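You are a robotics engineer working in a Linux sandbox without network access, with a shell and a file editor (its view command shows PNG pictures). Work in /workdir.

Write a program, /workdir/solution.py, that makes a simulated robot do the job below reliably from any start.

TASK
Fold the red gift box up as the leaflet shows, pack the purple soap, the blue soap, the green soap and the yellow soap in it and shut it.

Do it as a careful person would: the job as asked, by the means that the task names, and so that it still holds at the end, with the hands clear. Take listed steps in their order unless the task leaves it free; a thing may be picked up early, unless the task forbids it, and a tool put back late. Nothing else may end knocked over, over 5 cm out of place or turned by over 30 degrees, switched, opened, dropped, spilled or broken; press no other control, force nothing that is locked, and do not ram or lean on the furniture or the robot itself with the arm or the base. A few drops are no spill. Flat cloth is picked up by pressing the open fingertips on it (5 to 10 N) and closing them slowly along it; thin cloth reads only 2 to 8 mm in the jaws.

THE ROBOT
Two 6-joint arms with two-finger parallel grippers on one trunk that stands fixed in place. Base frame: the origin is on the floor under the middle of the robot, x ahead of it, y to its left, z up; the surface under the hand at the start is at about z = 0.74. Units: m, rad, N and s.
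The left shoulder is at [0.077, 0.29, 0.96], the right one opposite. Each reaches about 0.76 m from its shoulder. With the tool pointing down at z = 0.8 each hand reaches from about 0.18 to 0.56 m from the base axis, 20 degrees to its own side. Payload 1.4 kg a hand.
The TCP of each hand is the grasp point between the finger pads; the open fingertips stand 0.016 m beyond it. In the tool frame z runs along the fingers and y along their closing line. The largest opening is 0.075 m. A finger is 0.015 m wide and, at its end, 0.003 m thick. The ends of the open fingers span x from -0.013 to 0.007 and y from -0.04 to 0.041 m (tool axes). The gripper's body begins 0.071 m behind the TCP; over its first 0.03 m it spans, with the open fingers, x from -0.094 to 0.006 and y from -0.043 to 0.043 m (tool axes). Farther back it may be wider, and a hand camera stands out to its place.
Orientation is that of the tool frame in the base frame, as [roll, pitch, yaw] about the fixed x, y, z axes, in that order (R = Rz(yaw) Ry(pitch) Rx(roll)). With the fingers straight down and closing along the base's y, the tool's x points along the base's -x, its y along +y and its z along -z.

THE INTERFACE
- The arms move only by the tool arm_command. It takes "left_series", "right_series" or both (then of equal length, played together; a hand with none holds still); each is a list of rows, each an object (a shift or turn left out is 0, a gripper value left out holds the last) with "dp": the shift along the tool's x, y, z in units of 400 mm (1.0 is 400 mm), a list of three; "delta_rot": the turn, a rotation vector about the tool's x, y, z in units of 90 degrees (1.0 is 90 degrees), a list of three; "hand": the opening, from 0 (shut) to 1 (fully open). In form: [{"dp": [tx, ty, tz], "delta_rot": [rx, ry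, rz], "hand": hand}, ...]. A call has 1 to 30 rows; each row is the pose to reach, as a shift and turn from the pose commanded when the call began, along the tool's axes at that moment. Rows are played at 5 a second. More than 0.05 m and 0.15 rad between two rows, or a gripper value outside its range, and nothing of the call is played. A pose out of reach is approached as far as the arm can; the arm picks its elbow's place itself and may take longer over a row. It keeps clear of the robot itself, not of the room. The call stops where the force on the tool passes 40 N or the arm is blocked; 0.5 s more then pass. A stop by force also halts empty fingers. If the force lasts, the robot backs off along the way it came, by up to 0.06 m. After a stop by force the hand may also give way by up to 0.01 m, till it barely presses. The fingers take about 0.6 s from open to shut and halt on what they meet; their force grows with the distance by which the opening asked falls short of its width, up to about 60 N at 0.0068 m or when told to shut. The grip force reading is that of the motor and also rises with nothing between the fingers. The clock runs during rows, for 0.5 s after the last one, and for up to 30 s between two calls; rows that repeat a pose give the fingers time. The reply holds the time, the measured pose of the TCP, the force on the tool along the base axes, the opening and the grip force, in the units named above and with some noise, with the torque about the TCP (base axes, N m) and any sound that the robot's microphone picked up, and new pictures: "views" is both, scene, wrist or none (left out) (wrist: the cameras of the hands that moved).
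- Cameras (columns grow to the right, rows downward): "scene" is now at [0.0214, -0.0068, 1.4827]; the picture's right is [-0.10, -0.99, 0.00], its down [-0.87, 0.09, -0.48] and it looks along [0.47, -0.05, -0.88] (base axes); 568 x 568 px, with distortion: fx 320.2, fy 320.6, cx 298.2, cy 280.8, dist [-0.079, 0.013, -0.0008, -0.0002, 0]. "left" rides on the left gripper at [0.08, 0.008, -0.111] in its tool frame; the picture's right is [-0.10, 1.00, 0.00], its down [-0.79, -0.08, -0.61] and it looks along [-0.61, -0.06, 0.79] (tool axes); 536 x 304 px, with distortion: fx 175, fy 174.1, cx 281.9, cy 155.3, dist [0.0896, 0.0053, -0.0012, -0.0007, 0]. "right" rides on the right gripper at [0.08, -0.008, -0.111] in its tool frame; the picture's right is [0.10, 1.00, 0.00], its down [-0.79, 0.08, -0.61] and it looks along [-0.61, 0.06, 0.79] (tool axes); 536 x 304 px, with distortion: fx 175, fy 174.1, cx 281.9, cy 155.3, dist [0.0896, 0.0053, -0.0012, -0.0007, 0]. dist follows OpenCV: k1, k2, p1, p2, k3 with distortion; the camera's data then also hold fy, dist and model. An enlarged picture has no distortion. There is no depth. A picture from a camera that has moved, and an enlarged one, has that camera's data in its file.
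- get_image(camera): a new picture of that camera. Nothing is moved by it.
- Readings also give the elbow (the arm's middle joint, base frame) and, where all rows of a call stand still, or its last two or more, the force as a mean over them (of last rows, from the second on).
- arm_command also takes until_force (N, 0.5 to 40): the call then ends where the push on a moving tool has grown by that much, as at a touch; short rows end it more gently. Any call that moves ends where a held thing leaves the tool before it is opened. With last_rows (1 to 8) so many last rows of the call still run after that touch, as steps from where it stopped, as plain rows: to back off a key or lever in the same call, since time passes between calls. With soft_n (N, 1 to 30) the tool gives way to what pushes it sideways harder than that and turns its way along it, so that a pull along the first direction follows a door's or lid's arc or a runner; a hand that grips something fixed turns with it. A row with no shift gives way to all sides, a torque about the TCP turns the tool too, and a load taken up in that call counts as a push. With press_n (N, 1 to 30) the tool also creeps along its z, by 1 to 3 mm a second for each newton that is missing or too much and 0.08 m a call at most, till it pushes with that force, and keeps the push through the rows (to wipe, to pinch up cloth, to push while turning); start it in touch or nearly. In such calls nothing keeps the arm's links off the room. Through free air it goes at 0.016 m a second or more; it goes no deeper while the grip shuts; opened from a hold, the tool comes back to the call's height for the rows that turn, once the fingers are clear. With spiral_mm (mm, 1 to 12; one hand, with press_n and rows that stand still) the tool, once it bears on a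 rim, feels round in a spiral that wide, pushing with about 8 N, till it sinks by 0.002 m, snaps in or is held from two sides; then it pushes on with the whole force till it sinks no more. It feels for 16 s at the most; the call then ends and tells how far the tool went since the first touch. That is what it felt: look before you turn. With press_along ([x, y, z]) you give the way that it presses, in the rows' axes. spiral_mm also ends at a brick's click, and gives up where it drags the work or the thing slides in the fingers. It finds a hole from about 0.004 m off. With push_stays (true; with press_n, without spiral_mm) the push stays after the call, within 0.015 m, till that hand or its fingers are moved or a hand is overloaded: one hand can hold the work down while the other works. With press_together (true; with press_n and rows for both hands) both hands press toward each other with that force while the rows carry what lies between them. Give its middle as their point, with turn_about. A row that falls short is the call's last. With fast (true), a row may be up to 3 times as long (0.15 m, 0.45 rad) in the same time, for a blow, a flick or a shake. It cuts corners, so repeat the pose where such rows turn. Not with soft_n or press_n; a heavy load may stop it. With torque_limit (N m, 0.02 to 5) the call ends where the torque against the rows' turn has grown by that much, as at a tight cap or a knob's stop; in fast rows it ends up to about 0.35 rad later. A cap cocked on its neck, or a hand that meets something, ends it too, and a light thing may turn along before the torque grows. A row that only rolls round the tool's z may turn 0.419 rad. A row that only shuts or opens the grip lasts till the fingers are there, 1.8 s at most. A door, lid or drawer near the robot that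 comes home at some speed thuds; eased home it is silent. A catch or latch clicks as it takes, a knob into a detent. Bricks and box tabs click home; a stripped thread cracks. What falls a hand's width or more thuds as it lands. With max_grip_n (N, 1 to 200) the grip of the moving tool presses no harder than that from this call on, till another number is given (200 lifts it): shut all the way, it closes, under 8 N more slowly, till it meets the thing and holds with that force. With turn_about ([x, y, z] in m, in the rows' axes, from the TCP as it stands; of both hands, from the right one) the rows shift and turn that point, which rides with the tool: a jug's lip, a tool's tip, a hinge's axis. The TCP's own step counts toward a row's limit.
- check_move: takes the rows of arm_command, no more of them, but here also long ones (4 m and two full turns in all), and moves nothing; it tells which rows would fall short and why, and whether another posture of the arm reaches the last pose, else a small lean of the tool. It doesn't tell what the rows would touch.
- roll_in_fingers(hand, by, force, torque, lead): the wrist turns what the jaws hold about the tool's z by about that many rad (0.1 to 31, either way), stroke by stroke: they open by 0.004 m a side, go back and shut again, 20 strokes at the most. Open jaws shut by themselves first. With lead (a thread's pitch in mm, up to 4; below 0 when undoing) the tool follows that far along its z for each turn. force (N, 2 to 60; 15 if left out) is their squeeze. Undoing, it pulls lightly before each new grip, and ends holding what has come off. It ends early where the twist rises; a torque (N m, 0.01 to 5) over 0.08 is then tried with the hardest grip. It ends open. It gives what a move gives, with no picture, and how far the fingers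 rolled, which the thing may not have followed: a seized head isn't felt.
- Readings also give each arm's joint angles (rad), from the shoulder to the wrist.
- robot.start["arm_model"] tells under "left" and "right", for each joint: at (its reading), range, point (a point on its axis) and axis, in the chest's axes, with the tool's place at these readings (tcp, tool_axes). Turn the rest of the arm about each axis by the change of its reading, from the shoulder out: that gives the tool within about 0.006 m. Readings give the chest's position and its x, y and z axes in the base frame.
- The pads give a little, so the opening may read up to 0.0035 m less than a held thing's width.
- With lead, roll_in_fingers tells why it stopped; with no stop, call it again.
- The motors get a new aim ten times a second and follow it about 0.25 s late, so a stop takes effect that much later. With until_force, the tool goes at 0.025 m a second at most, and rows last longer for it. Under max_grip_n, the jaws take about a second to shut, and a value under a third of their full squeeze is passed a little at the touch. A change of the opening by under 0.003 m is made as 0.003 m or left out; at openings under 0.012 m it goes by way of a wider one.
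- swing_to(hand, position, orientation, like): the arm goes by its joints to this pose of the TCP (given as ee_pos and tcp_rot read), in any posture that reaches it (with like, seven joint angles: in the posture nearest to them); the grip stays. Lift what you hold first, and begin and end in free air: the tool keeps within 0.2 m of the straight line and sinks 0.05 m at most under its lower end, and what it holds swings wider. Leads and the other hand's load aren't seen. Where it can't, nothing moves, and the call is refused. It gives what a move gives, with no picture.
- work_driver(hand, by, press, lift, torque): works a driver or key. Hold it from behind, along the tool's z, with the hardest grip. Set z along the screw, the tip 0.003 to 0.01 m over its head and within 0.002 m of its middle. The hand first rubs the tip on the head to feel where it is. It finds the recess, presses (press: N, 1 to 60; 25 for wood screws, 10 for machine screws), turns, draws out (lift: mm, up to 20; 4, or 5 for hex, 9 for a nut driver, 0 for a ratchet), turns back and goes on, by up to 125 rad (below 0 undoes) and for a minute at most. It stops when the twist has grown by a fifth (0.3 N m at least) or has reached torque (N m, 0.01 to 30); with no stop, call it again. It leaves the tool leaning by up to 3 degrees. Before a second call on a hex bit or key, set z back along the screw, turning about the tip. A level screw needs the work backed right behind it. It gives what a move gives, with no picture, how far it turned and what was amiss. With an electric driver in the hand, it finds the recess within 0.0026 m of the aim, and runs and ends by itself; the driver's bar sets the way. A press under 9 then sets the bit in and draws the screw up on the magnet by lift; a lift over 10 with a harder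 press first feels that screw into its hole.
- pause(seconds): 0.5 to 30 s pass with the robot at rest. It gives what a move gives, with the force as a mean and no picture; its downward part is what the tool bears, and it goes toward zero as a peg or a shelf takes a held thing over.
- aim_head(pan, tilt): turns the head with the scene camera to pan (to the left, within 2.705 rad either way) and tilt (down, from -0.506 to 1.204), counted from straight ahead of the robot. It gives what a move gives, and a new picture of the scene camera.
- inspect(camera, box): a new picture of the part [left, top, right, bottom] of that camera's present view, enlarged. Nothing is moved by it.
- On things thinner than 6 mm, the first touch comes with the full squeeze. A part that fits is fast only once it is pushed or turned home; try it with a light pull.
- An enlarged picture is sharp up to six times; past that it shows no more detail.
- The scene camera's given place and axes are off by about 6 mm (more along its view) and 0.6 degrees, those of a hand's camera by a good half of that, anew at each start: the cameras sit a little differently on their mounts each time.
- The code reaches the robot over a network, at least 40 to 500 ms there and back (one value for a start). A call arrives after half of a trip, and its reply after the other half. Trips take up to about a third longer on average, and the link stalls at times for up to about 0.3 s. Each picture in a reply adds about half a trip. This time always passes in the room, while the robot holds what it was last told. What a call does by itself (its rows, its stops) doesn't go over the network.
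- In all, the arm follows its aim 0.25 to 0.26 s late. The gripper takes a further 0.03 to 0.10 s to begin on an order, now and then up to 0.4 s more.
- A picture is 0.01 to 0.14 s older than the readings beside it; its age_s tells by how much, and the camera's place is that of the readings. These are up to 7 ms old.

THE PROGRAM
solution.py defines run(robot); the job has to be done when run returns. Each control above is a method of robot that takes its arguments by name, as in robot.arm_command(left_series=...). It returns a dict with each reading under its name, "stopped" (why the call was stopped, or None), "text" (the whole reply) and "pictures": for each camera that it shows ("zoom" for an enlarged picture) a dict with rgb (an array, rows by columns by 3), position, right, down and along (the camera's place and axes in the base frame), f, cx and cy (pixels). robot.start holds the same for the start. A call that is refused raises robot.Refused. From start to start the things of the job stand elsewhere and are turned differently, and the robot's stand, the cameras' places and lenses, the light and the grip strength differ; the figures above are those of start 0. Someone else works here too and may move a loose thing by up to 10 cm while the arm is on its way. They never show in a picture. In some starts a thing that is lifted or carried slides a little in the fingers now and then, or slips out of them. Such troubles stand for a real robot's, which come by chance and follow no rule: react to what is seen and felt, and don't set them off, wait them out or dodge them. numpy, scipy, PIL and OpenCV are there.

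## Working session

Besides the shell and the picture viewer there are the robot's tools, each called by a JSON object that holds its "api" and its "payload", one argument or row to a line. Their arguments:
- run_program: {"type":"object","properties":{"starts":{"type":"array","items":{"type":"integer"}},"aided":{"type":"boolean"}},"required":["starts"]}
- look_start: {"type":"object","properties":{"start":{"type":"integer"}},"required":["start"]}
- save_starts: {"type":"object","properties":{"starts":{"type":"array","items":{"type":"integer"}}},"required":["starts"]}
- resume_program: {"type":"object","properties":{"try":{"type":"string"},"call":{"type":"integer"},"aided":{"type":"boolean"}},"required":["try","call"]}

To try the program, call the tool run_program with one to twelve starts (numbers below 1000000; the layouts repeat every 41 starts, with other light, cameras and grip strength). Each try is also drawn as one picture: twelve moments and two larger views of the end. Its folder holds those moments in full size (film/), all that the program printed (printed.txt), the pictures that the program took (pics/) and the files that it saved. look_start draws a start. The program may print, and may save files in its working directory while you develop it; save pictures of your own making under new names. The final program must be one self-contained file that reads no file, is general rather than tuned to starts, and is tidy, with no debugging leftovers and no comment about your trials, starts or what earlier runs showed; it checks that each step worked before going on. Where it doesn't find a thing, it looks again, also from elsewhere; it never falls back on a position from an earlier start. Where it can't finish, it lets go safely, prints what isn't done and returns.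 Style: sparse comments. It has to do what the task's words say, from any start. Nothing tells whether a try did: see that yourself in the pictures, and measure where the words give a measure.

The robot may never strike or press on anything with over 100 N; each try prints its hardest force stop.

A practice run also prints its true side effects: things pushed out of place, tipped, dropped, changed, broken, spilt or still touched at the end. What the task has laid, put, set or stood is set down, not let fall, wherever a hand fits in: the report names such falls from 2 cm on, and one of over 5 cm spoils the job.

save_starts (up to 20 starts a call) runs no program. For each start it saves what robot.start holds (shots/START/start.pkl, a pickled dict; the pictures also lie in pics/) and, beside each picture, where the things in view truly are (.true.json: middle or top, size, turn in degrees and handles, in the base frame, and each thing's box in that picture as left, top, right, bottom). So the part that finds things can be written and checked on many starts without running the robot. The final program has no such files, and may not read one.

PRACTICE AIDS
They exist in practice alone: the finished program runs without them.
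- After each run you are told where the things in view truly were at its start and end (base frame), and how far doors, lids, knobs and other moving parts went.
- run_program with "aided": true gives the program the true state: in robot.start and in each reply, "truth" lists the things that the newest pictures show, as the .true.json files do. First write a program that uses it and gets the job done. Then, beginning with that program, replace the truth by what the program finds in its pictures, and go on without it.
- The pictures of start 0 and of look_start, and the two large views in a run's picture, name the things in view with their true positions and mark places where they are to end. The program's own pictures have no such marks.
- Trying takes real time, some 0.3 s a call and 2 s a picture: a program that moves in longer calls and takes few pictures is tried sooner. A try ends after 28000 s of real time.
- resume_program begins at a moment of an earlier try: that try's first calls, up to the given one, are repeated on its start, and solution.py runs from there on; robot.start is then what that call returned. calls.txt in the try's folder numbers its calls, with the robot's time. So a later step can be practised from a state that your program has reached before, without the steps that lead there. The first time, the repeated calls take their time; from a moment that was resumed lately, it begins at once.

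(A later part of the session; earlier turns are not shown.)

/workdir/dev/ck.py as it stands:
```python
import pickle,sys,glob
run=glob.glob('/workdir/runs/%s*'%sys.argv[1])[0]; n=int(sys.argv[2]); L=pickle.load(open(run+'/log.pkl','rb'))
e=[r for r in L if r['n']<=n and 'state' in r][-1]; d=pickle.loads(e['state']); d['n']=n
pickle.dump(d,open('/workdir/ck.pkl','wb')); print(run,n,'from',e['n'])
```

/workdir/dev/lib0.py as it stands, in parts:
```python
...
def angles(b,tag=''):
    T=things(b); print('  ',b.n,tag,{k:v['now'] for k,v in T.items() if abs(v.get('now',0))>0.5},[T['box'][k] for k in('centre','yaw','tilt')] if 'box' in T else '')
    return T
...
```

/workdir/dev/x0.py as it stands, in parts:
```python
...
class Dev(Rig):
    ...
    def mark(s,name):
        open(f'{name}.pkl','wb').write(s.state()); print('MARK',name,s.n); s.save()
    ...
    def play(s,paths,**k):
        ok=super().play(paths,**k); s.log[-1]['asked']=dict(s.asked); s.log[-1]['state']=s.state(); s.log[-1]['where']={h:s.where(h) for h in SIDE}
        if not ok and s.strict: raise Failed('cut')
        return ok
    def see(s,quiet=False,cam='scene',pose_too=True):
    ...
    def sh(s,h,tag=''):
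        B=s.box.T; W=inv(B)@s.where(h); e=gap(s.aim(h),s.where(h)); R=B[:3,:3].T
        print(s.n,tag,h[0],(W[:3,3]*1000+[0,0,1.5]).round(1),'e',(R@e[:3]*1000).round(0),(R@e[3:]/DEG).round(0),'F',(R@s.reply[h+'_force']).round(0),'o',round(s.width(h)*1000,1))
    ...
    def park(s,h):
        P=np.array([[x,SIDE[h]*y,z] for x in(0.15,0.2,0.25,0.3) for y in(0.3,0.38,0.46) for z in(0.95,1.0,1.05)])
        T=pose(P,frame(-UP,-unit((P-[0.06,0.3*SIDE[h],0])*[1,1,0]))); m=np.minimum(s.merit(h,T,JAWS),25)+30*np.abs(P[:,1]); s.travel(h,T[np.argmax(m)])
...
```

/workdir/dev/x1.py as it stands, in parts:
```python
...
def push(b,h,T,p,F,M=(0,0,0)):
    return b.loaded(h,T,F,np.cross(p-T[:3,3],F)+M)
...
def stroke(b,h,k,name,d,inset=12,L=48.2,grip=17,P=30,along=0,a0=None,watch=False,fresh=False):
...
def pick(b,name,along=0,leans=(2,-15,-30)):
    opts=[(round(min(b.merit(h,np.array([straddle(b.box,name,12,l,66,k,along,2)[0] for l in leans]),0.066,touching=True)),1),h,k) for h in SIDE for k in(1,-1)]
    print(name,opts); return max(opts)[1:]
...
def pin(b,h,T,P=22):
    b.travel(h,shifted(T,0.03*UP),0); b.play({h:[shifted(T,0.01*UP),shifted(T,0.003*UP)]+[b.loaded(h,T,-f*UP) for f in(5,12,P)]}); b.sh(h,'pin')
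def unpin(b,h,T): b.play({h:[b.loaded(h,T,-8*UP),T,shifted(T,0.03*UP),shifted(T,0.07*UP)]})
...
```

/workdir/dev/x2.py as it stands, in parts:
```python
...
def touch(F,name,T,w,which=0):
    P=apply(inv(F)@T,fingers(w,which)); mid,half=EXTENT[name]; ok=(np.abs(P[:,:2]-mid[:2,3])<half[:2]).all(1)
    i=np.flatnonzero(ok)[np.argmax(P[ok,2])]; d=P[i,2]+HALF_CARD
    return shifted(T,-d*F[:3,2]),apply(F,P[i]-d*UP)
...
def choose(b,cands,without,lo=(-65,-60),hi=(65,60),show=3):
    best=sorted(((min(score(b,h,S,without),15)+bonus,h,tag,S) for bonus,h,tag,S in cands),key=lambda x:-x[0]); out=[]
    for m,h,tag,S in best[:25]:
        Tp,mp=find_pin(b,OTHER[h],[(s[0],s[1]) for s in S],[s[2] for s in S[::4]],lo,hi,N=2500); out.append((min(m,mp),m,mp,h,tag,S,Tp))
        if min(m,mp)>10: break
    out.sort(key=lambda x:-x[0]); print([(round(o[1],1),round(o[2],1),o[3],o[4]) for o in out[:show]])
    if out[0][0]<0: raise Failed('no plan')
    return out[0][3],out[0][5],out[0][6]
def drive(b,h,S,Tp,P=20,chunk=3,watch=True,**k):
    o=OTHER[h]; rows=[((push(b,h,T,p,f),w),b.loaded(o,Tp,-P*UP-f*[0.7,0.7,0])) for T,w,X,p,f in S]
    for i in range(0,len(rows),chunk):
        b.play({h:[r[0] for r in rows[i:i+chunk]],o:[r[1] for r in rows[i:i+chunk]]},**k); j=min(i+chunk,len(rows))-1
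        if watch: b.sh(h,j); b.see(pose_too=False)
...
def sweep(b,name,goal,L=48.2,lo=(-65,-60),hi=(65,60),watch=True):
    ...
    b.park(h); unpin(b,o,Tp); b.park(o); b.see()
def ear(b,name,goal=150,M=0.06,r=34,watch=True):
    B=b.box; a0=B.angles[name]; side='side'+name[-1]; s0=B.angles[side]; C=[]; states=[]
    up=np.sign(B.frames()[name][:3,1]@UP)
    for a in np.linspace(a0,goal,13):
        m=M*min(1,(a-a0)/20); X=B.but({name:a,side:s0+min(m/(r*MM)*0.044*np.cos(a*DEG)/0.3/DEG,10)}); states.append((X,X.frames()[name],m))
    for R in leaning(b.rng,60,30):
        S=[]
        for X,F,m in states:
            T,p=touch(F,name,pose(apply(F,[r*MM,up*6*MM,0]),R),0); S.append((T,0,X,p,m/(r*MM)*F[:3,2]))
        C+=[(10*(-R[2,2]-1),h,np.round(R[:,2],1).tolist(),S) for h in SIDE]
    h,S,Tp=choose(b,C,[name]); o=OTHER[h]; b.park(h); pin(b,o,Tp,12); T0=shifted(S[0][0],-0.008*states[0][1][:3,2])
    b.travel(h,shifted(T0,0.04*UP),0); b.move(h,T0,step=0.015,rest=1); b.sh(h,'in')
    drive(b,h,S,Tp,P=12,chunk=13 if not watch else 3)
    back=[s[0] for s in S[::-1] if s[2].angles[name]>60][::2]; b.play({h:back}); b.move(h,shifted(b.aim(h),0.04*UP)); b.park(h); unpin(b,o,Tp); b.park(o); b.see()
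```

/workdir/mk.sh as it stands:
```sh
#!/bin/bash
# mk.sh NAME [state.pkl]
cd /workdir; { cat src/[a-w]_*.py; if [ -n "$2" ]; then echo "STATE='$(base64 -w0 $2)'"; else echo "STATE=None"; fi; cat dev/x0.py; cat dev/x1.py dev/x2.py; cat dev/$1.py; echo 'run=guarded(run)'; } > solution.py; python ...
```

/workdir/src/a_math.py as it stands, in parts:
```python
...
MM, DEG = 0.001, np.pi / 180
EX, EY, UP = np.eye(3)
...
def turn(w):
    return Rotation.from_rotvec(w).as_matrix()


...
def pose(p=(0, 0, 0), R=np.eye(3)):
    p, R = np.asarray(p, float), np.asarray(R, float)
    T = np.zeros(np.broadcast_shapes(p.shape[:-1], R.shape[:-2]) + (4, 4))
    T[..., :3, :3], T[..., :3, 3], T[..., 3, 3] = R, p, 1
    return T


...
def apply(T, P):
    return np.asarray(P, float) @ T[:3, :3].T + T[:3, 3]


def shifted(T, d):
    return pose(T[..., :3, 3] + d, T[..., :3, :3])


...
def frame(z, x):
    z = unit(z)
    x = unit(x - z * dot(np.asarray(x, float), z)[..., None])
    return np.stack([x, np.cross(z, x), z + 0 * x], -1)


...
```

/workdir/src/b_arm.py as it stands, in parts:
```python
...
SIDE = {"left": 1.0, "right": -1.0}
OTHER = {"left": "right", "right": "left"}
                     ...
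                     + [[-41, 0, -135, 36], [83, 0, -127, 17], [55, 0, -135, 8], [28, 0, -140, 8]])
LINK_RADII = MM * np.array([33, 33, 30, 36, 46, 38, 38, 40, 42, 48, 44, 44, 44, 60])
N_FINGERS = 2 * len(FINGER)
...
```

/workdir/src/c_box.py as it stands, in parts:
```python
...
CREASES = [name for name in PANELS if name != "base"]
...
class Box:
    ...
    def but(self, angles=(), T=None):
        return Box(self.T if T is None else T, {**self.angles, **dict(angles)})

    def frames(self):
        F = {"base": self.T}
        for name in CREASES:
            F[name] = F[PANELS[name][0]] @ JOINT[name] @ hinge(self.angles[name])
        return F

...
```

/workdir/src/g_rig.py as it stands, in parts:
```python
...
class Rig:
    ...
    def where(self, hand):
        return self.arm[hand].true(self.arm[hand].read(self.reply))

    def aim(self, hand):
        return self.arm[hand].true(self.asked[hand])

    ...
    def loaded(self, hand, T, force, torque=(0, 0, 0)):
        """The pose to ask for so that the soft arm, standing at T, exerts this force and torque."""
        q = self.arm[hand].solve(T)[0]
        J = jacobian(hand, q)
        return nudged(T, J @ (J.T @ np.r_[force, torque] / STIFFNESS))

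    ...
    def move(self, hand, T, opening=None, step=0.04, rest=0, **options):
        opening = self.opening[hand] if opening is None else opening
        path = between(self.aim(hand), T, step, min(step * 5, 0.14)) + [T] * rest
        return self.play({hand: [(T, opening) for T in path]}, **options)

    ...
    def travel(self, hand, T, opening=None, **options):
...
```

```bash
cd /workdir; sed -i 's/np.array(\[33, 33, 30, 36, 46,/np.array([40, 36, 30, 36, 46,/' src/b_arm.py
cat >> dev/x2.py <<'E'
def upright(B,name,lean,tilt,k):
    ax=B.frames()[name][:3,1]; o=np.cross(ax,UP); f=lean*DEG
    R=frame(-(UP*np.cos(f)+o*np.sin(f)),k*ax); return R@turn([0,tilt*DEG,0])
def roll_steps(B,lean,tilt,k,along=0,r=32):
    S=[]; a0=B.angles['front']; r0=B.angles['rim']; i0=B.angles['inner']
    key=[(a0,r0,i0,60),((2*a0+90)/3,r0+2,i0+2,60),((a0+180)/3,r0+4,i0+4,60),(90,max(r0,8),max(i0,8),60),(92,25,25,60),(92,35,35,60),(92,45,45,55),(92,52,52,46),(91,60,60,38),(90,68,68,30),(90,75,75,24),(90,82,82,17),(90,90,90,9)]
    for n,(a,c,d,w) in enumerate(key):
        X=B.but({'front':a,'rim':c,'inner':d}); F=X.frames()['inner']; R=upright(B,'front',lean*np.interp(c,[45,80],[1,0]),tilt,k)
        sg=np.sign(R[:,1]@B.T[:3,1]); T=pose(apply(F,[r*MM,along*MM,0])-sg*R[:,1]*w*MM/2,R); T,p=touch(F,'inner',T,w*MM,sg)
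        f=np.interp(n,[0,3,4,7,10],[0,3,7,7,3])*F[:3,2]*(c<70)-UP*3*(c>=70)
        S.append((T,w*MM,X,p,f))
    return S
def roll(b):
    B=b.box; C=[(-abs(l)/10-abs(t)/10,h,(k,l,t),roll_steps(B,l,t,k)) for h in SIDE for k in(1,-1) for l in(0,10) for t in(-20,0,20)]
    h,S,Tp=choose(b,C,['inner','rim','front'],(-65,20),(65,70)); o=OTHER[h]; b.park(h); pin(b,o,Tp,20); T0=shifted(S[0][0],-0.015*B.T[:3,1])
    b.travel(h,shifted(T0,0.04*UP),S[0][1]); b.move(h,T0,step=0.015,rest=1); b.sh(h,'in')
    drive(b,h,S,Tp,chunk=1); T=S[-1][0]
    b.play({h:[(T,0)]*5}); b.sh(h,'shut %.0f'%b.reply[h+'_grip_force']); b.see(pose_too=False); b.mark('squeezed')
    b.play({h:[(T,0.03)]*3+[shifted(T,0.06*UP)]}); b.see(pose_too=False); b.park(h); unpin(b,o,Tp); b.park(o); b.see()
E
sed -i 's/def ear(b,name,goal=150,M=0.06,r=34/def ear(b,name,goal=150,M=0.06,r=42/; s/up\*6\*MM/up*0*MM/' dev/x2.py
cat > dev/p9.py <<'E'
def run(robot):
    b=Dev(robot)
    ear(b,'front ear-',watch=False); b.mark('ear2')
    h,k=pick(b,'rim'); stroke(b,h,k,'rim',24,inset=10,L=51.4,P=22,grip=14,fresh=True); b.mark('prefront')
    A=b.box.angles; A['front']=max(A['front'],(A['rim']*51+A['inner']*45)/100); A['rim']=A['inner']=0; print(A['front'])
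    sweep(b,'front',95,L=99,lo=(-65,20),hi=(65,70)); b.mark('front')
    if b.box.angles['front']>25: roll(b); b.mark('rolled')
E
./mk.sh p9 runs/030_start26/ear1.pkl
```

```text
(no output)
```

{"api": "resume_program", "payload": {
  "try": "030_start26",
  "call": 135,
  "aided": true
}}

```text
start 26: the program ran to its end; ended at 359 s after 40 calls; force stops 0; side effects: none; picture: runs/032_start26/film.png
truly, at the start (base frame, m): red gift box middle [0.345, 0.168, 0.741], turned 169.0 degrees; soap middle [0.288, 0.456, 0.75], turned -57.0 degrees; red gift box inside top [0.345, 0.166, 0.743], turned 169.0 degrees; soap middle [0.395, 0.471, 0.75], turned 144.0 degrees; soap middle [0.395, 0.575, 0.75], turned -58.0 degrees; soap middle [0.527, 0.494, 0.75], turned -169.0 degrees; red gift box back wall middle [0.325, 0.059, 0.741], turned to -0.0 degrees (shut 90.0, open 0.0); red gift box lid middle [0.305, -0.045, 0.741], turned to 0.0 degrees (shut 90.0, open 0.0); red gift box right back ear middle [0.211, 0.081, 0.741], turned to 0.0 degrees (shut 90.0, open 0.0); red gift box right lid wing middle [0.201, -0.028, 0.741], turned to 0.0 degrees (shut 90.0, open 0.0); red gift box left lid wing middle [0.408, -0.068, 0.741], turned to 0.0 degrees (shut 90.0, open 0.0); red gift box lid flap middle [0.286, -0.144, 0.741], turned to 0.0 degrees (shut 90.0, open 0.0); red gift box right side middle [0.231, 0.189, 0.741], turned to 0.0 degrees (shut 90.0, open 0.0); red gift box left back ear middle [0.438, 0.038, 0.741], turned to 0.0 degrees (shut 90.0, open 0.0); red gift box left side middle [0.459, 0.146, 0.741], turned to 0.0 degrees (shut 90.0, open 0.0); red gift box front wall middle [0.366, 0.276, 0.741], turned to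 -0.0 degrees (shut 90.0, open 0.0)
truly, at the end (base frame, m): red gift box middle [0.384, 0.045, 0.742], turned 169.0 degrees; soap middle [0.288, 0.456, 0.75], turned -57.0 degrees; red gift box inside top [0.384, 0.043, 0.743], turned 169.0 degrees; soap middle [0.395, 0.471, 0.75], turned 144.0 degrees; soap middle [0.395, 0.575, 0.75], turned -58.0 degrees; soap middle [0.527, 0.494, 0.75], turned -169.0 degrees; red gift box lid flap middle [0.325, -0.267, 0.742], turned to 0.0 degrees (shut 90.0, open 0.0); red gift box right front ear middle [0.327, 0.145, 0.775], turned to 81.7 degrees (shut 90.0, open 0.0); red gift box inner wall middle [0.415, 0.207, 0.744], turned to 0.7 degrees (shut 90.0, open 0.0); red gift box right lid wing middle [0.239, -0.151, 0.742], turned to 0.0 degrees (shut 90.0, open 0.0); red gift box wall top middle [0.41, 0.181, 0.742], turned to 3.4 degrees (shut 90.0, open 0.0); red gift box lid middle [0.344, -0.167, 0.742], turned to -0.2 degrees (shut 90.0, open 0.0); red gift box front wall middle [0.405, 0.154, 0.742], turned to -0.0 degrees (shut 90.0, open 0.0); red gift box left lid wing middle [0.447, -0.19, 0.742], turned to 0.0 degrees (shut 90.0, open 0.0); red gift box right side middle [0.285, 0.064, 0.763], turned to 65.2 degrees (shut 90.0, open 0.0)
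truly, parts that move: red gift box back wall turns from 90 (shut) to 0 (open) degrees: -0 at the start, -0.1 to 0.4 on the way, 0.1 at the end; red gift box lid turns from 90 (shut) to 0 (open) degrees: 0 at the start, -0.4 to 0.1 on the way, -0.2 at the end; red gift box right back ear turns from 90 (shut) to 0 (open) degrees: 0 at the start, -9.6 to 0 on the way, -9.5 at the end; red gift box right lid wing turns from 90 (shut) to 0 (open) degrees: 0 at the start, 0 to 0 on the way, 0 at the end; red gift box left lid wing turns from 90 (shut) to 0 (open) degrees: 0 at the start, 0 to 0 on the way, 0 at the end; red gift box lid flap turns from 90 (shut) to 0 (open) degrees: 0 at the start, 0 to 0 on the way, 0 at the end; red gift box right side turns from 90 (shut) to 0 (open) degrees: 0 at the start, 0 to 95.8 on the way, 65.2 at the end; red gift box left back ear turns from 90 (shut) to 0 (open) degrees: 0 at the start, -4 to 0.1 on the way, -0.8 at the end
8 -47.7  35.5] e [ 2. -0. -0.] [ 0. -0.  0.] F [ 6. -2.  1.] o 0.0
    142 {'front ear-': 151.3, 'back ear+': -9.6, 'side-': 63.1, 'side+': 65.1, 'rim': 1.1, 'front ear+': 82.1} [[0.387, 0.055, 0.741], 169.0, 0]
    148 {'front ear+': 82.1, 'rim': 1.1, 'side+': 65.1, 'front ear-': 80.3} [[0.387, 0.055, 0.741], 169.0, 0]
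MARK ear2 148
rim [(np.float64(-0.6), 'left', 1), (np.float64(-83.6), 'left', -1), (np.float64(-75.3), 'right', 1), (np.float64(-53.7), 'right', -1)]
151 shut 61 15 l [  -0.8 -156.8   -2.1] e [5. 5. 9.] [ 2. -1. -0.] F [ 1. -2. 17.] o 61.0
152 turned 12 l [  -1.8 -155.8   10.3] e [  7. -11.  12.] [-3. -2. -2.] F [-2. -1. 12.] o 47.8
153 back l [  -1.7 -160.1    3.7] e [  5. -11.  10.] [-3. -1. -1.] F [ 1. -3. 17.] o 46.9
154 up l [   1.7 -162.3   32.7] e [ 2. -0. -1.] [-0. -0.  0.] F [-3. -0. -1.] o 75.0
    155 {'rim': 1.2, 'front ear+': 81.7, 'front ear-': 80.3, 'side+': 65.2, 'side-': 64.6, 'back ear+': -9.5, 'back ear-': -0.8} [[0.384, 0.044, 0.742], 169.0, 0]
MARK prefront 155
0.7019999999999998
[(np.float64(17.0), np.float64(20.7), 'left', (1, 20, 0, -30))]
158 pin r [ 0.3 69.8 -2. ] e [-14. -24.  15.] [-6.  2. -1.] F [ 1.  0. 22.] o 0.0
160 in l [ -29.2 -162.8   12.2] e [1. 0. 1.] [-0. -0.  0.] F [-1. -1.  2.] o 59.8
161 3 l [ -26.6 -129.8   39.1] e [ 2. -2. -3.] [-1. -0. -0.] F [-1. -0. -2.] o 52.9
    162 {'rim': 3.4, 'front ear-': 80.2, 'back ear-': -0.8, 'back ear+': -9.5, 'front ear+': 81.7, 'side+': 65.2, 'side-': 64.6} [[0.384, 0.044, 0.741], 169.0, 0]
163 7 l [ -29.6 -117.3   69. ] e [ 0.  1. -0.] [0. 0. 0.] F [ 0. -0. -0.] o 42.8
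    164 {'front ear-': 80.2, 'rim': 3.4, 'back ear-': -0.8, 'back ear+': -9.5, 'front ear+': 81.7, 'side+': 65.2, 'side-': 64.6} [[0.384, 0.045, 0.741], 169.0, 0]
165 11 l [-28.6 -93.7  88.2] e [2. 1. 0.] [-0.  0. -0.] F [-3.  1. -0.] o 32.8
    166 {'front ear-': 80.2, 'back ear-': -0.8, 'back ear+': -9.5, 'rim': 3.4, 'side+': 65.2, 'front ear+': 81.7, 'side-': 64.6} [[0.384, 0.045, 0.741], 169.0, 0]
167 15 l [-31.7 -55.   88. ] e [0. 1. 1.] [0. 0. 0.] F [ 3. -1. -1.] o 29.8
    168 {'front ear-': 80.2, 'back ear-': -0.8, 'back ear+': -9.5, 'side+': 65.2, 'side-': 64.6, 'front ear+': 81.7, 'rim': 3.4} [[0.384, 0.045, 0.741], 169.0, 0]
    171 {'front ear-': 80.2, 'back ear-': -0.8, 'back ear+': -9.5, 'side+': 65.2, 'rim': 3.4, 'side-': 64.6, 'front ear+': 81.7} [[0.384, 0.045, 0.741], 169.0, 0]
    175 {'front ear+': 81.7, 'rim': 3.4, 'side+': 65.2} [[0.384, 0.045, 0.742], 169.0, 0]
MARK front 175
```

```bash
cd /workdir; cat runs/032*/printed.txt | cut -c1-230
```

```text
[(np.float64(13.7), np.float64(21.4), 'left', [-0.1, -0.5, -0.9])]
138 pin r [58.3 58.3  3.5] e [-7. -7.  8.] [-2.  2.  0.] F [ 0.  1. 16.] o 0.0
140 in l [-120.5 -125.1   16.9] e [ 1. -0. -1.] [ 0. -0.  0.] F [0. 0. 1.] o 0.0
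141 12 l [-83.8 -47.7  35.5] e [ 2. -0. -0.] [ 0. -0.  0.] F [ 6. -2.  1.] o 0.0
    142 {'front ear-': 151.3, 'back ear+': -9.6, 'side-': 63.1, 'side+': 65.1, 'rim': 1.1, 'front ear+': 82.1} [[0.387, 0.055, 0.741], 169.0, 0]
    148 {'front ear+': 82.1, 'rim': 1.1, 'side+': 65.1, 'front ear-': 80.3} [[0.387, 0.055, 0.741], 169.0, 0]
MARK ear2 148
rim [(np.float64(-0.6), 'left', 1), (np.float64(-83.6), 'left', -1), (np.float64(-75.3), 'right', 1), (np.float64(-53.7), 'right', -1)]
151 shut 61 15 l [  -0.8 -156.8   -2.1] e [5. 5. 9.] [ 2. -1. -0.] F [ 1. -2. 17.] o 61.0
152 turned 12 l [  -1.8 -155.8   10.3] e [  7. -11.  12.] [-3. -2. -2.] F [-2. -1. 12.] o 47.8
153 back l [  -1.7 -160.1    3.7] e [  5. -11.  10.] [-3. -1. -1.] F [ 1. -3. 17.] o 46.9
154 up l [   1.7 -162.3   32.7] e [ 2. -0. -1.] [-0. -0.  0.] F [-3. -0. -1.] o 75.0
    155 {'rim': 1.2, 'front ear+': 81.7, 'front ear-': 80.3, 'side+': 65.2, 'side-': 64.6, 'back ear+': -9.5, 'back ear-': -0.8} [[0.384, 0.044, 0.742], 169.0, 0]
MARK prefront 155
0.7019999999999998
[(np.float64(17.0), np.float64(20.7), 'left', (1, 20, 0, -30))]
158 pin r [ 0.3 69.8 -2. ] e [-14. -24.  15.] [-6.  2. -1.] F [ 1.  0. 22.] o 0.0
160 in l [ -29.2 -162.8   12.2] e [1. 0. 1.] [-0. -0.  0.] F [-1. -1.  2.] o 59.8
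161 3 l [ -26.6 -129.8   39.1] e [ 2. -2. -3.] [-1. -0. -0.] F [-1. -0. -2.] o 52.9
    162 {'rim': 3.4, 'front ear-': 80.2, 'back ear-': -0.8, 'back ear+': -9.5, 'front ear+': 81.7, 'side+': 65.2, 'side-': 64.6} [[0.384, 0.044, 0.741], 169.0, 0]
163 7 l [ -29.6 -117.3   69. ] e [ 0.  1. -0.] [0. 0. 0.] F [ 0. -0. -0.] o 42.8
    164 {'front ear-': 80.2, 'rim': 3.4, 'back ear-': -0.8, 'back ear+': -9.5, 'front ear+': 81.7, 'side+': 65.2, 'side-': 64.6} [[0.384, 0.045, 0.741], 169.0, 0]
165 11 l [-28.6 -93.7  88.2] e [2. 1. 0.] [-0.  0. -0.] F [-3.  1. -0.] o 32.8
    166 {'front ear-': 80.2, 'back ear-': -0.8, 'back ear+': -9.5, 'rim': 3.4, 'side+': 65.2, 'front ear+': 81.7, 'side-': 64.6} [[0.384, 0.045, 0.741], 169.0, 0]
167 15 l [-31.7 -55.   88. ] e [0. 1. 1.] [0. 0. 0.] F [ 3. -1. -1.] o 29.8
    168 {'front ear-': 80.2, 'back ear-': -0.8, 'back ear+': -9.5, 'side+': 65.2, 'side-': 64.6, 'front ear+': 81.7, 'rim': 3.4} [[0.384, 0.045, 0.741], 169.0, 0]
    171 {'front ear-': 80.2, 'back ear-': -0.8, 'back ear+': -9.5, 'side+': 65.2, 'rim': 3.4, 'side-': 64.6, 'front ear+': 81.7} [[0.384, 0.045, 0.741], 169.0, 0]
    175 {'front ear+': 81.7, 'rim': 3.4, 'side+': 65.2} [[0.384, 0.045, 0.742], 169.0, 0]
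MARK front 175
```

```bash
cd /workdir; cat >> dev/x2.py <<'E'
def lift_steps(B,name,goal,l0,l1,tilt,k,along,L,N=14,M=0.27,edge0=0):
    a0=B.angles[name]; A=np.r_[a0,a0,a0,a0,a0+np.array([2,5,9,14,20,27,35]),np.linspace(a0+45,goal,max(2,int((goal-45)/12)))]; S=[]
    for n,a in enumerate(A):
        X=B.but({name:a}); F=X.frames()[name]; lean=np.interp(a,[60,max(goal,100)],[l0,l1]); R=upright(B,name,lean,tilt,k); w=np.interp(a,[30,80],[50,30])*MM
        c=R[:,1]*np.sign(R[:,1]@np.cross(F[:3,1],UP)); edge=apply(F,[L*MM,along*MM,-1.5*MM]); d=np.interp(a-a0,[25,60],[L*np.sin(a0*DEG),12])*MM
        on=F[:3,0]@c>0; tip=edge+d*(R[:,2] if on else -F[:3,0]); p=edge if on else tip
        T=pose(tip-c*w/2+UP*0.007*abs(np.sin(tilt*DEG)),R); r=np.linalg.norm(np.cross(p-F[:3,3],F[:3,1]))
        f=M/r*min(1,(a-a0)/14)*F[:3,2]-np.interp(a-a0,[20,60],[N,1])*F[:3,0]
        if n<4: f=-UP*[5,5,5,2][n]-F[:3,0]*[0,0.5,1.1,1.1][n]*N
        if n==0: T=shifted(T,0.005*F[:3,0])
        S.append((T,w,X,p,f))
    return S
def lift(b,name,goal,L=48.2,lo=(-65,-60),hi=(65,60),watch=True,N=14,leans=((15,0),(8,0),(8,-15))):
    B=b.box
    C=[(l0/5-abs(t)/10,h,(k,l0,l1,t,al),lift_steps(B,name,goal,l0,l1,t,k,al,L,N)) for h in SIDE for k in(1,-1) for l0,l1 in leans for t in(0,) for al in(-15,0,15)]
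    h,S,Tp=choose(b,C,[name,'inner','rim'],lo,hi); o=OTHER[h]; b.park(h); pin(b,o,Tp,22); T0=S[0][0]
    b.travel(h,shifted(T0,0.035*UP),S[0][1]); b.play({h:[shifted(T0,0.012*UP),shifted(T0,0.004*UP)]+[push(b,h,shifted(T0,-0.002*UP),S[0][3],S[0][4])]*2}); b.sh(h,'in')
    dz=(b.where(h)-T0)[2,3]; print('dz',dz*1000); S=[(shifted(s[0],dz*UP),)+s[1:] for s in S]
    drive(b,h,S[1:],Tp,P=22,chunk=3 if watch else 30)
    back=[(s[0],s[1]) for s in S[::-1] if s[2].angles[name]>0.58*(goal-12)-5][::2]
    b.play({h:back,o:[b.loaded(o,Tp,-20*UP)]*len(back)}); b.move(h,shifted(b.aim(h),0.04*UP)); b.see(pose_too=False)
    b.park(h); unpin(b,o,Tp); b.park(o); b.see()
E
cat > dev/p9.py <<'E'
def run(robot):
    b=Dev(robot)
    A=b.box.angles; A['front']=A['rim']=A['inner']=0
    lift(b,'front',95,L=99.5,lo=(-65,20),hi=(65,70),N=11); b.mark('front')
    if b.box.angles['front']>25: roll(b); b.mark('rolled')
E
python dev/ck.py 032 148; ./mk.sh p9 ck.pkl
```

```text
/workdir/runs/032_start26 148 from 148
```

{"api": "resume_program", "payload": {
  "try": "032_start26",
  "call": 148,
  "aided": true
}}

```text
start 26: the program ran to its end; ended at 370 s after 44 calls; force stops 1, the hardest at 40 N; side effects: gift box is still touched; gift box inner is still touched; picture: runs/033_start26/film.png
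truly, at the start (base frame, m): red gift box middle [0.345, 0.168, 0.741], turned 169.0 degrees; soap middle [0.288, 0.456, 0.75], turned -57.0 degrees; red gift box inside top [0.345, 0.166, 0.743], turned 169.0 degrees; soap middle [0.395, 0.471, 0.75], turned 144.0 degrees; soap middle [0.395, 0.575, 0.75], turned -58.0 degrees; soap middle [0.527, 0.494, 0.75], turned -169.0 degrees; red gift box back wall middle [0.325, 0.059, 0.741], turned to -0.0 degrees (shut 90.0, open 0.0); red gift box lid middle [0.305, -0.045, 0.741], turned to 0.0 degrees (shut 90.0, open 0.0); red gift box right back ear middle [0.211, 0.081, 0.741], turned to 0.0 degrees (shut 90.0, open 0.0); red gift box right lid wing middle [0.201, -0.028, 0.741], turned to 0.0 degrees (shut 90.0, open 0.0); red gift box left lid wing middle [0.408, -0.068, 0.741], turned to 0.0 degrees (shut 90.0, open 0.0); red gift box lid flap middle [0.286, -0.144, 0.741], turned to 0.0 degrees (shut 90.0, open 0.0); red gift box right side middle [0.231, 0.189, 0.741], turned to 0.0 degrees (shut 90.0, open 0.0); red gift box left back ear middle [0.438, 0.038, 0.741], turned to 0.0 degrees (shut 90.0, open 0.0); red gift box left side middle [0.459, 0.146, 0.741], turned to 0.0 degrees (shut 90.0, open 0.0); red gift box front wall middle [0.366, 0.276, 0.741], turned to -0.0 degrees (shut 90.0, open 0.0)
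truly, at the end (base frame, m): red gift box middle [0.388, 0.056, 0.741], turned 169.0 degrees; soap middle [0.288, 0.456, 0.75], turned -57.0 degrees; red gift box inside top [0.387, 0.054, 0.743], turned 169.0 degrees; soap middle [0.395, 0.471, 0.75], turned 144.0 degrees; soap middle [0.395, 0.575, 0.75], turned -58.0 degrees; soap middle [0.527, 0.494, 0.75], turned -169.0 degrees; red gift box inner wall middle [0.397, 0.106, 0.795], turned to 23.2 degrees (shut 90.0, open 0.0); red gift box wall top middle [0.402, 0.131, 0.791], turned to 52.4 degrees (shut 90.0, open 0.0); red gift box front wall middle [0.403, 0.138, 0.765], turned to 97.8 degrees (shut 90.0, open 0.0); red gift box back wall middle [0.367, -0.053, 0.742], turned to 0.1 degrees (shut 90.0, open 0.0); red gift box right front ear middle [0.324, 0.132, 0.77], turned to 134.0 degrees (shut 90.0, open 0.0); red gift box left side middle [0.483, 0.038, 0.765], turned to 76.6 degrees (shut 90.0, open 0.0); red gift box left back ear middle [0.463, -0.071, 0.765], turned to -0.8 degrees (shut 90.0, open 0.0); red gift box left front ear middle [0.475, 0.103, 0.77], turned to 134.2 degrees (shut 90.0, open 0.0); red gift box right side middle [0.292, 0.074, 0.765], turned to 76.8 degrees (shut 90.0, open 0.0); red gift box right back ear middle [0.267, -0.033, 0.764], turned to -9.5 degrees (shut 90.0, open 0.0)
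truly, parts that move: red gift box back wall turns from 90 (shut) to 0 (open) degrees: -0 at the start, -0 to 0.2 on the way, 0.1 at the end; red gift box lid turns from 90 (shut) to 0 (open) degrees: 0 at the start, -0.2 to 0 on the way, -0.1 at the end; red gift box right back ear turns from 90 (shut) to 0 (open) degrees: 0 at the start, -9.6 to 0 on the way, -9.5 at the end; red gift box right lid wing turns from 90 (shut) to 0 (open) degrees: 0 at the start, 0 to 0 on the way, 0 at the end; red gift box left lid wing turns from 90 (shut) to 0 (open) degrees: 0 at the start, 0 to 0 on the way, 0 at the end; red gift box lid flap turns from 90 (shut) to 0 (open) degrees: 0 at the start, 0 to 0 on the way, 0 at the end; red gift box right side turns from 90 (shut) to 0 (open) degrees: 0 at the start, 0 to 76.8 on the way, 76.8 at the end; red gift box left back ear turns from 90 (shut) to 0 (open) degrees: 0 at the start, -0.8 to 0 on the way, -0.8 at the end
] F [-1.  1. 18.] o 0.0
175 in l [   1.2 -215.5   45.4] e [ 1.  0. -0.] [-0. -0.  0.] F [ 0. -0.  1.] o 60.0
176 0 l [   2.2 -199.7   44.2] e [ 2.  1. -1.] [ 0. -0.  0.] F [-4. -0. -2.] o 60.0
    177 {'inner': 3.5, 'rim': 19.0, 'side-': 63.1, 'back ear-': -0.8, 'front': 33.9, 'front ear+': 82.0, 'side+': 65.2, 'back ear+': -9.5, 'front ear-': 80.3} [[0.387, 0.056, 0.741], 169.0, 0]
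178 1 l [   2.1 -165.7   75.3] e [ 2. -2.  0.] [-0.  0. -0.] F [ 2. -1. -1.] o 59.8
    179 {'inner': 4.5, 'rim': 22.1, 'front': 51.1, 'side-': 63.1, 'back ear-': -0.8, 'front ear+': 82.0, 'front ear-': 80.3, 'side+': 65.2, 'back ear+': -9.5} [[0.387, 0.056, 0.741], 169.0, 0]
180 2 l [   2.2 -129.1   86.2] e [ 2. -4. -0.] [-1.  0.  0.] F [-2. -0. -3.] o 59.8
    181 {'inner': 6.3, 'rim': 26.8, 'front': 69.7, 'side-': 63.1, 'back ear-': -0.8, 'front ear+': 82.0, 'front ear-': 80.3, 'side+': 65.2, 'back ear+': -9.5} [[0.387, 0.056, 0.741], 169.0, 0]
182 3 l [   2.8 -103.4   86.9] e [ 2. -7.  1.] [-2.  0.  0.] F [ 3. -3. -0.] o 59.8
    183 {'inner': 6.2, 'rim': 26.6, 'front': 86.4, 'front ear+': 92.7, 'side-': 63.1, 'back ear-': -0.8, 'front ear-': 93.2, 'side+': 65.2, 'back ear+': -9.5} [[0.387, 0.056, 0.741], 169.0, 0]
184 4 l [  3.2 -85.2  79.4] e [-2. -6.  3.] [-1.  1.  0.] F [-2. -1.  2.] o 59.8
    185 {'inner': 8.7, 'rim': 31.7, 'front': 96.8, 'front ear+': 110.9, 'side-': 64.8, 'back ear-': -0.8, 'front ear-': 112.2, 'side+': 68.0, 'back ear+': -9.5} [[0.387, 0.056, 0.741], 169.0, 0]
186 5 l [  3.2 -78.1  69.3] e [-5.  2.  5.] [1. 1. 0.] F [ 1. -0.  7.] o 60.0
    187 {'inner': 13.5, 'rim': 41.8, 'front': 98.2, 'front ear+': 120.1, 'side-': 68.4, 'back ear-': -0.8, 'front ear-': 121.4, 'side+': 70.2, 'back ear+': -9.5} [[0.387, 0.056, 0.741], 169.0, 0]
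188 6 l [  3.5 -72.9  59.9] e [-6.  8.  9.] [ 3.  2. -0.] F [ 1. -1. 16.] o 54.9
    189 {'rim': 49.7, 'inner': 18.3, 'front': 98.8, 'front ear+': 130.2, 'side-': 73.6, 'back ear-': -0.8, 'front ear-': 130.0, 'side+': 73.6, 'back ear+': -9.5} [[0.387, 0.056, 0.741], 169.0, 0]
190 7 l [  4.6 -70.1  53.5] e [-6. 12. 11.] [ 4.  1. -0.] F [ 5. -2. 26.] o 45.9
    191 {'rim': 51.1, 'inner': 22.5, 'front': 98.3, 'front ear+': 132.9, 'side-': 75.9, 'back ear-': -0.8, 'front ear-': 133.0, 'side+': 76.0, 'back ear+': -9.5} [[0.387, 0.056, 0.741], 169.0, 0]
  ! 192 stopped in row 1 (left hand): the force on the tool passed its limit at 40 N (the readings are from after the stop); the commanded pose is now the measured one
FAILED cut
```

```bash
cd /workdir; cat runs/033*/printed.txt | cut -c1-230 | head -40
```

```text
[(18.0, np.float64(21.2), 'left', (1, 15, 0, 0, -15))]
151 pin r [-7.8 62.1 -5.1] e [-10. -25.  18.] [-6.  1. -0.] F [ 2.  5. 26.] o 0.0
153 in l [ -15.8 -168.3    5. ] e [1. 1. 4.] [ 0. -0.  0.] F [-1. -0.  6.] o 50.2
dz -1.5201841258581927
154 2 l [ -14.  -157.2    5.8] e [ -2. -33.  -6.] [-8.  1. -2.] F [  2. -14.   8.] o 51.2
    155 {'rim': 1.1, 'front ear-': 80.3, 'back ear-': -0.8, 'side-': 63.1, 'front ear+': 82.1, 'side+': 65.1, 'back ear+': -9.5} [[0.387, 0.055, 0.741], 169.0, 0]
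156 5 l [ -14.2 -157.    18.5] e [ -2. -31. -10.] [-8.  1. -2.] F [  0. -11.   0.] o 51.2
    157 {'inner': 3.1, 'rim': 3.6, 'front': 4.1, 'front ear-': 80.3, 'back ear-': -0.8, 'side-': 63.1, 'front ear+': 82.1, 'side+': 65.1, 'back ear+': -9.5} [[0.387, 0.055, 0.741], 169.0, 0]
158 8 l [ -14.8 -148.    47.2] e [ -1. -25.  -8.] [-7.  1. -2.] F [ 1. -8.  0.] o 50.8
    159 {'inner': 12.3, 'rim': 13.4, 'front': 12.7, 'front ear-': 80.3, 'back ear-': -0.8, 'side-': 63.1, 'front ear+': 82.0, 'side+': 65.1, 'back ear+': -9.5} [[0.387, 0.055, 0.741], 169.0, 0]
160 11 l [ -15.9 -116.8   78.1] e [ -1. -11.  -4.] [-3.  0. -1.] F [-2. -3.  0.] o 37.9
    161 {'inner': 15.2, 'rim': 38.5, 'front': 29.8, 'front ear-': 80.3, 'back ear-': -0.8, 'side-': 63.1, 'front ear+': 82.0, 'side+': 65.1, 'back ear+': -9.5} [[0.387, 0.055, 0.741], 169.0, 0]
162 13 l [-16.8 -59.9  88.8] e [ 0. -5.  1.] [-1.  0. -0.] F [ 3. -3.  1.] o 30.9
    163 {'inner': 13.0, 'rim': 40.5, 'front': 70.3, 'front ear-': 81.3, 'back ear-': -0.8, 'side-': 63.1, 'front ear+': 82.0, 'side+': 65.1, 'back ear+': -9.5} [[0.387, 0.055, 0.741], 169.0, 0]
    166 {'inner': 3.6, 'rim': 19.0, 'back ear-': -0.8, 'side-': 63.1, 'front': 33.9, 'front ear-': 80.3, 'side+': 65.1, 'back ear+': -9.5, 'front ear+': 82.0} [[0.387, 0.055, 0.741], 169.0, 0]
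    170 {'inner': 3.5, 'front ear+': 82.0, 'rim': 19.0, 'front': 33.9, 'side+': 65.1, 'front ear-': 80.3} [[0.387, 0.056, 0.741], 169.0, 0]
MARK front 170
[(13.0, np.float64(21.7), 'left', (1, 0, -20))]
173 pin r [-22.9  55.2  -1.7] e [ -1. -15.  14.] [-4. -0.  0.] F [-1.  1. 18.] o 0.0
175 in l [   1.2 -215.5   45.4] e [ 1.  0. -0.] [-0. -0.  0.] F [ 0. -0.  1.] o 60.0
176 0 l [   2.2 -199.7   44.2] e [ 2.  1. -1.] [ 0. -0.  0.] F [-4. -0. -2.] o 60.0
    177 {'inner': 3.5, 'rim': 19.0, 'side-': 63.1, 'back ear-': -0.8, 'front': 33.9, 'front ear+': 82.0, 'side+': 65.2, 'back ear+': -9.5, 'front ear-': 80.3} [[0.387, 0.056, 0.741], 169.0, 0]
178 1 l [   2.1 -165.7   75.3] e [ 2. -2.  0.] [-0.  0. -0.] F [ 2. -1. -1.] o 59.8
    179 {'inner': 4.5, 'rim': 22.1, 'front': 51.1, 'side-': 63.1, 'back ear-': -0.8, 'front ear+': 82.0, 'front ear-': 80.3, 'side+': 65.2, 'back ear+': -9.5} [[0.387, 0.056, 0.741], 169.0, 0]
180 2 l [   2.2 -129.1   86.2] e [ 2. -4. -0.] [-1.  0.  0.] F [-2. -0. -3.] o 59.8
    181 {'inner': 6.3, 'rim': 26.8, 'front': 69.7, 'side-': 63.1, 'back ear-': -0.8, 'front ear+': 82.0, 'front ear-': 80.3, 'side+': 65.2, 'back ear+': -9.5} [[0.387, 0.056, 0.741], 169.0, 0]
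182 3 l [   2.8 -103.4   86.9] e [ 2. -7.  1.] [-2.  0.  0.] F [ 3. -3. -0.] o 59.8
    183 {'inner': 6.2, 'rim': 26.6, 'front': 86.4, 'front ear+': 92.7, 'side-': 63.1, 'back ear-': -0.8, 'front ear-': 93.2, 'side+': 65.2, 'back ear+': -9.5} [[0.387, 0.056, 0.741], 169.0, 0]
184 4 l [  3.2 -85.2  79.4] e [-2. -6.  3.] [-1.  1.  0.] F [-2. -1.  2.] o 59.8
    185 {'inner': 8.7, 'rim': 31.7, 'front': 96.8, 'front ear+': 110.9, 'side-': 64.8, 'back ear-': -0.8, 'front ear-': 112.2, 'side+': 68.0, 'back ear+': -9.5} [[0.387, 0.056, 0.741], 169.0, 0]
186 5 l [  3.2 -78.1  69.3] e [-5.  2.  5.] [1. 1. 0.] F [ 1. -0.  7.] o 60.0
    187 {'inner': 13.5, 'rim': 41.8, 'front': 98.2, 'front ear+': 120.1, 'side-': 68.4, 'back ear-': -0.8, 'front ear-': 121.4, 'side+': 70.2, 'back ear+': -9.5} [[0.387, 0.056, 0.741], 169.0, 0]
188 6 l [  3.5 -72.9  59.9] e [-6.  8.  9.] [ 3.  2. -0.] F [ 1. -1. 16.] o 54.9
    189 {'rim': 49.7, 'inner': 18.3, 'front': 98.8, 'front ear+': 130.2, 'side-': 73.6, 'back ear-': -0.8, 'front ear-': 130.0, 'side+': 73.6, 'back ear+': -9.5} [[0.387, 0.056, 0.741], 169.0, 0]
190 7 l [  4.6 -70.1  53.5] e [-6. 12. 11.] [ 4.  1. -0.] F [ 5. -2. 26.] o 45.9
    191 {'rim': 51.1, 'inner': 22.5, 'front': 98.3, 'front ear+': 132.9, 'side-': 75.9, 'back ear-': -0.8, 'front ear-': 133.0, 'side+': 76.0, 'back ear+': -9.5} [[0.387, 0.056, 0.741], 169.0, 0]
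  ! 192 stopped in row 1 (left hand): the force on the tool passed its limit at 40 N (the readings are from after the stop); the commanded pose is now the measured one
FAILED cut
```

```bash
cd /workdir
cat >> dev/x2.py <<'E'
def chain_steps(B,names,key,l0,l1,tilt,k,along,L,N,M):
    name=names[-1]; S=[]; key=[key[0]]*3+key; a0=sum(key[0]); top=sum(key[-1])
    for n,an in enumerate(key):
        a=sum(an); X=B.but(zip(names,an)); F=X.frames()[name]; lean=np.interp(a,[60,max(top,100)],[l0,l1]); R=upright(B,names[0],lean,tilt,k); w=np.interp(a,[30,80],[50,30])*MM
        c=R[:,1]*np.sign(R[:,1]@np.cross(F[:3,1],UP)); edge=apply(F,[L*MM,along*MM,-1.5*MM]); d=np.interp(a-a0,[25,60],[L*np.sin(a0*DEG),11])*MM
        on=F[:3,0]@c>0; tip=edge+d*(R[:,2] if on else -F[:3,0]); p=edge if on else tip
        T=pose(tip-c*w/2+UP*0.007*abs(np.sin(tilt*DEG)),R); r=np.linalg.norm(np.cross(p-F[:3,3],F[:3,1]))
        f=M/r*min(1,(a-a0)/14)*F[:3,2]-np.interp(a-a0,[20,60],[N,1])*F[:3,0]
        if n<4: f=-UP*[5,5,5,2][n]-F[:3,0]*[0,0.5,1.1,1.1][n]*N
        if n==0: T=shifted(T,0.005*F[:3,0])
        S.append((T,w,X,p,f))
    return S
def chain(b,names,key,L,lo=(-65,-60),hi=(65,60),chunk=3,N=14,M=0.27,leans=((15,0),(8,0),(8,-15)),alongs=(-15,0,15),nback=4,P=22,hold=False):
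    B=b.box
    C=[(l0/5-abs(t)/10,h,(k,l0,l1,t,al),chain_steps(B,names,key,l0,l1,t,k,al,L,N,M)) for h in SIDE for k in(1,-1) for l0,l1 in leans for t in(0,) for al in alongs]
    h,S,Tp=choose(b,C,names,lo,hi); o=OTHER[h]; b.park(h); pin(b,o,Tp,P); T0=S[0][0]
    b.travel(h,shifted(T0,0.035*UP),S[0][1]); b.play({h:[shifted(T0,0.012*UP),shifted(T0,0.004*UP)]+[push(b,h,shifted(T0,-0.002*UP),S[0][3],S[0][4])]*2}); b.sh(h,'in')
    dz=(b.where(h)-T0)[2,3]; print('dz',dz*1000); S=[(shifted(s[0],dz*UP),)+s[1:] for s in S]
    drive(b,h,S[1:10],Tp,P=P,chunk=9); drive(b,h,S[10:],Tp,P=P,chunk=chunk)
    back=[(s[0],s[1]) for s in S[::-1]][:nback]
    b.play({h:back,o:[b.loaded(o,Tp,-20*UP)]*len(back)}); b.move(h,shifted(b.aim(h),0.05*UP)); b.see(pose_too=False)
    b.park(h); unpin(b,o,Tp); b.park(o); b.see()
def roll_steps(B,lean,tilt,k,along=0,r=34):
    S=[]; a0=B.angles['front']; r0=B.angles['rim']; i0=B.angles['inner']
    key=[(a0,r0,i0,60),((a0+85)/2,r0+12,i0+6,60),(82,60,30,58),(85,70,38,50),(86,78,46,40),(87,85,55,31),(88,90,65,23),(89,90,78,15),(90,90,90,9)]
    for n,(a,c,d,w) in enumerate(key):
        X=B.but({'front':a,'rim':c,'inner':d}); F=X.frames()['inner']; R=upright(B,'front',lean*np.interp(c+d,[90,160],[1,0]),tilt,k)
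        sg=np.sign(R[:,1]@B.T[:3,1]); T=pose(apply(F,[r*MM,along*MM,0])-sg*R[:,1]*w*MM/2,R); T,p=touch(F,'inner',T,w*MM,sg)
        f=np.interp(n,[0,2],[0,5])*F[:3,2]*(n<5)-UP*4*(n>=5)
        S.append((T,w*MM,X,p,f))
    return S
def show(s,quiet=False,**k):
    T=Dev.see0(s,True,**k)
    if not quiet: print('      ',s.n,' '.join('%s %.0f'%(n.replace('front ear','fe').replace('back ear','be'),s.box.angles[n]) for n in CREASES if abs(s.box.angles[n])>0.7),[T['box'][k] for k in('centre','yaw','tilt')] if 'box' in T else '',s.reply.get('sounds',''))
    return T
Dev.see0=Dev.see; Dev.see=show
E
cat > dev/p9.py <<'E'
def run(robot):
    b=Dev(robot)
    A=b.box.angles; A['front']=A['rim']=A['inner']=0
    key=[(0,0,0),(1,2,1),(2,5,3),(4,10,6),(6,18,9),(8,28,12),(10,42,16),(15,55,22),(30,58,25),(50,60,27),(70,62,30),(82,65,35),(84,75,45)]
    chain(b,['front','rim','inner'],key,44.6,(-65,20),(65,70),chunk=1,N=11,M=0.16,nback=5); b.mark('front')
    if b.box.angles['front']>25: roll(b); b.mark('rolled')
E
python dev/ck.py 032 148; ./mk.sh p9 ck.pkl
```

```text
/workdir/runs/032_start26 148 from 148
```

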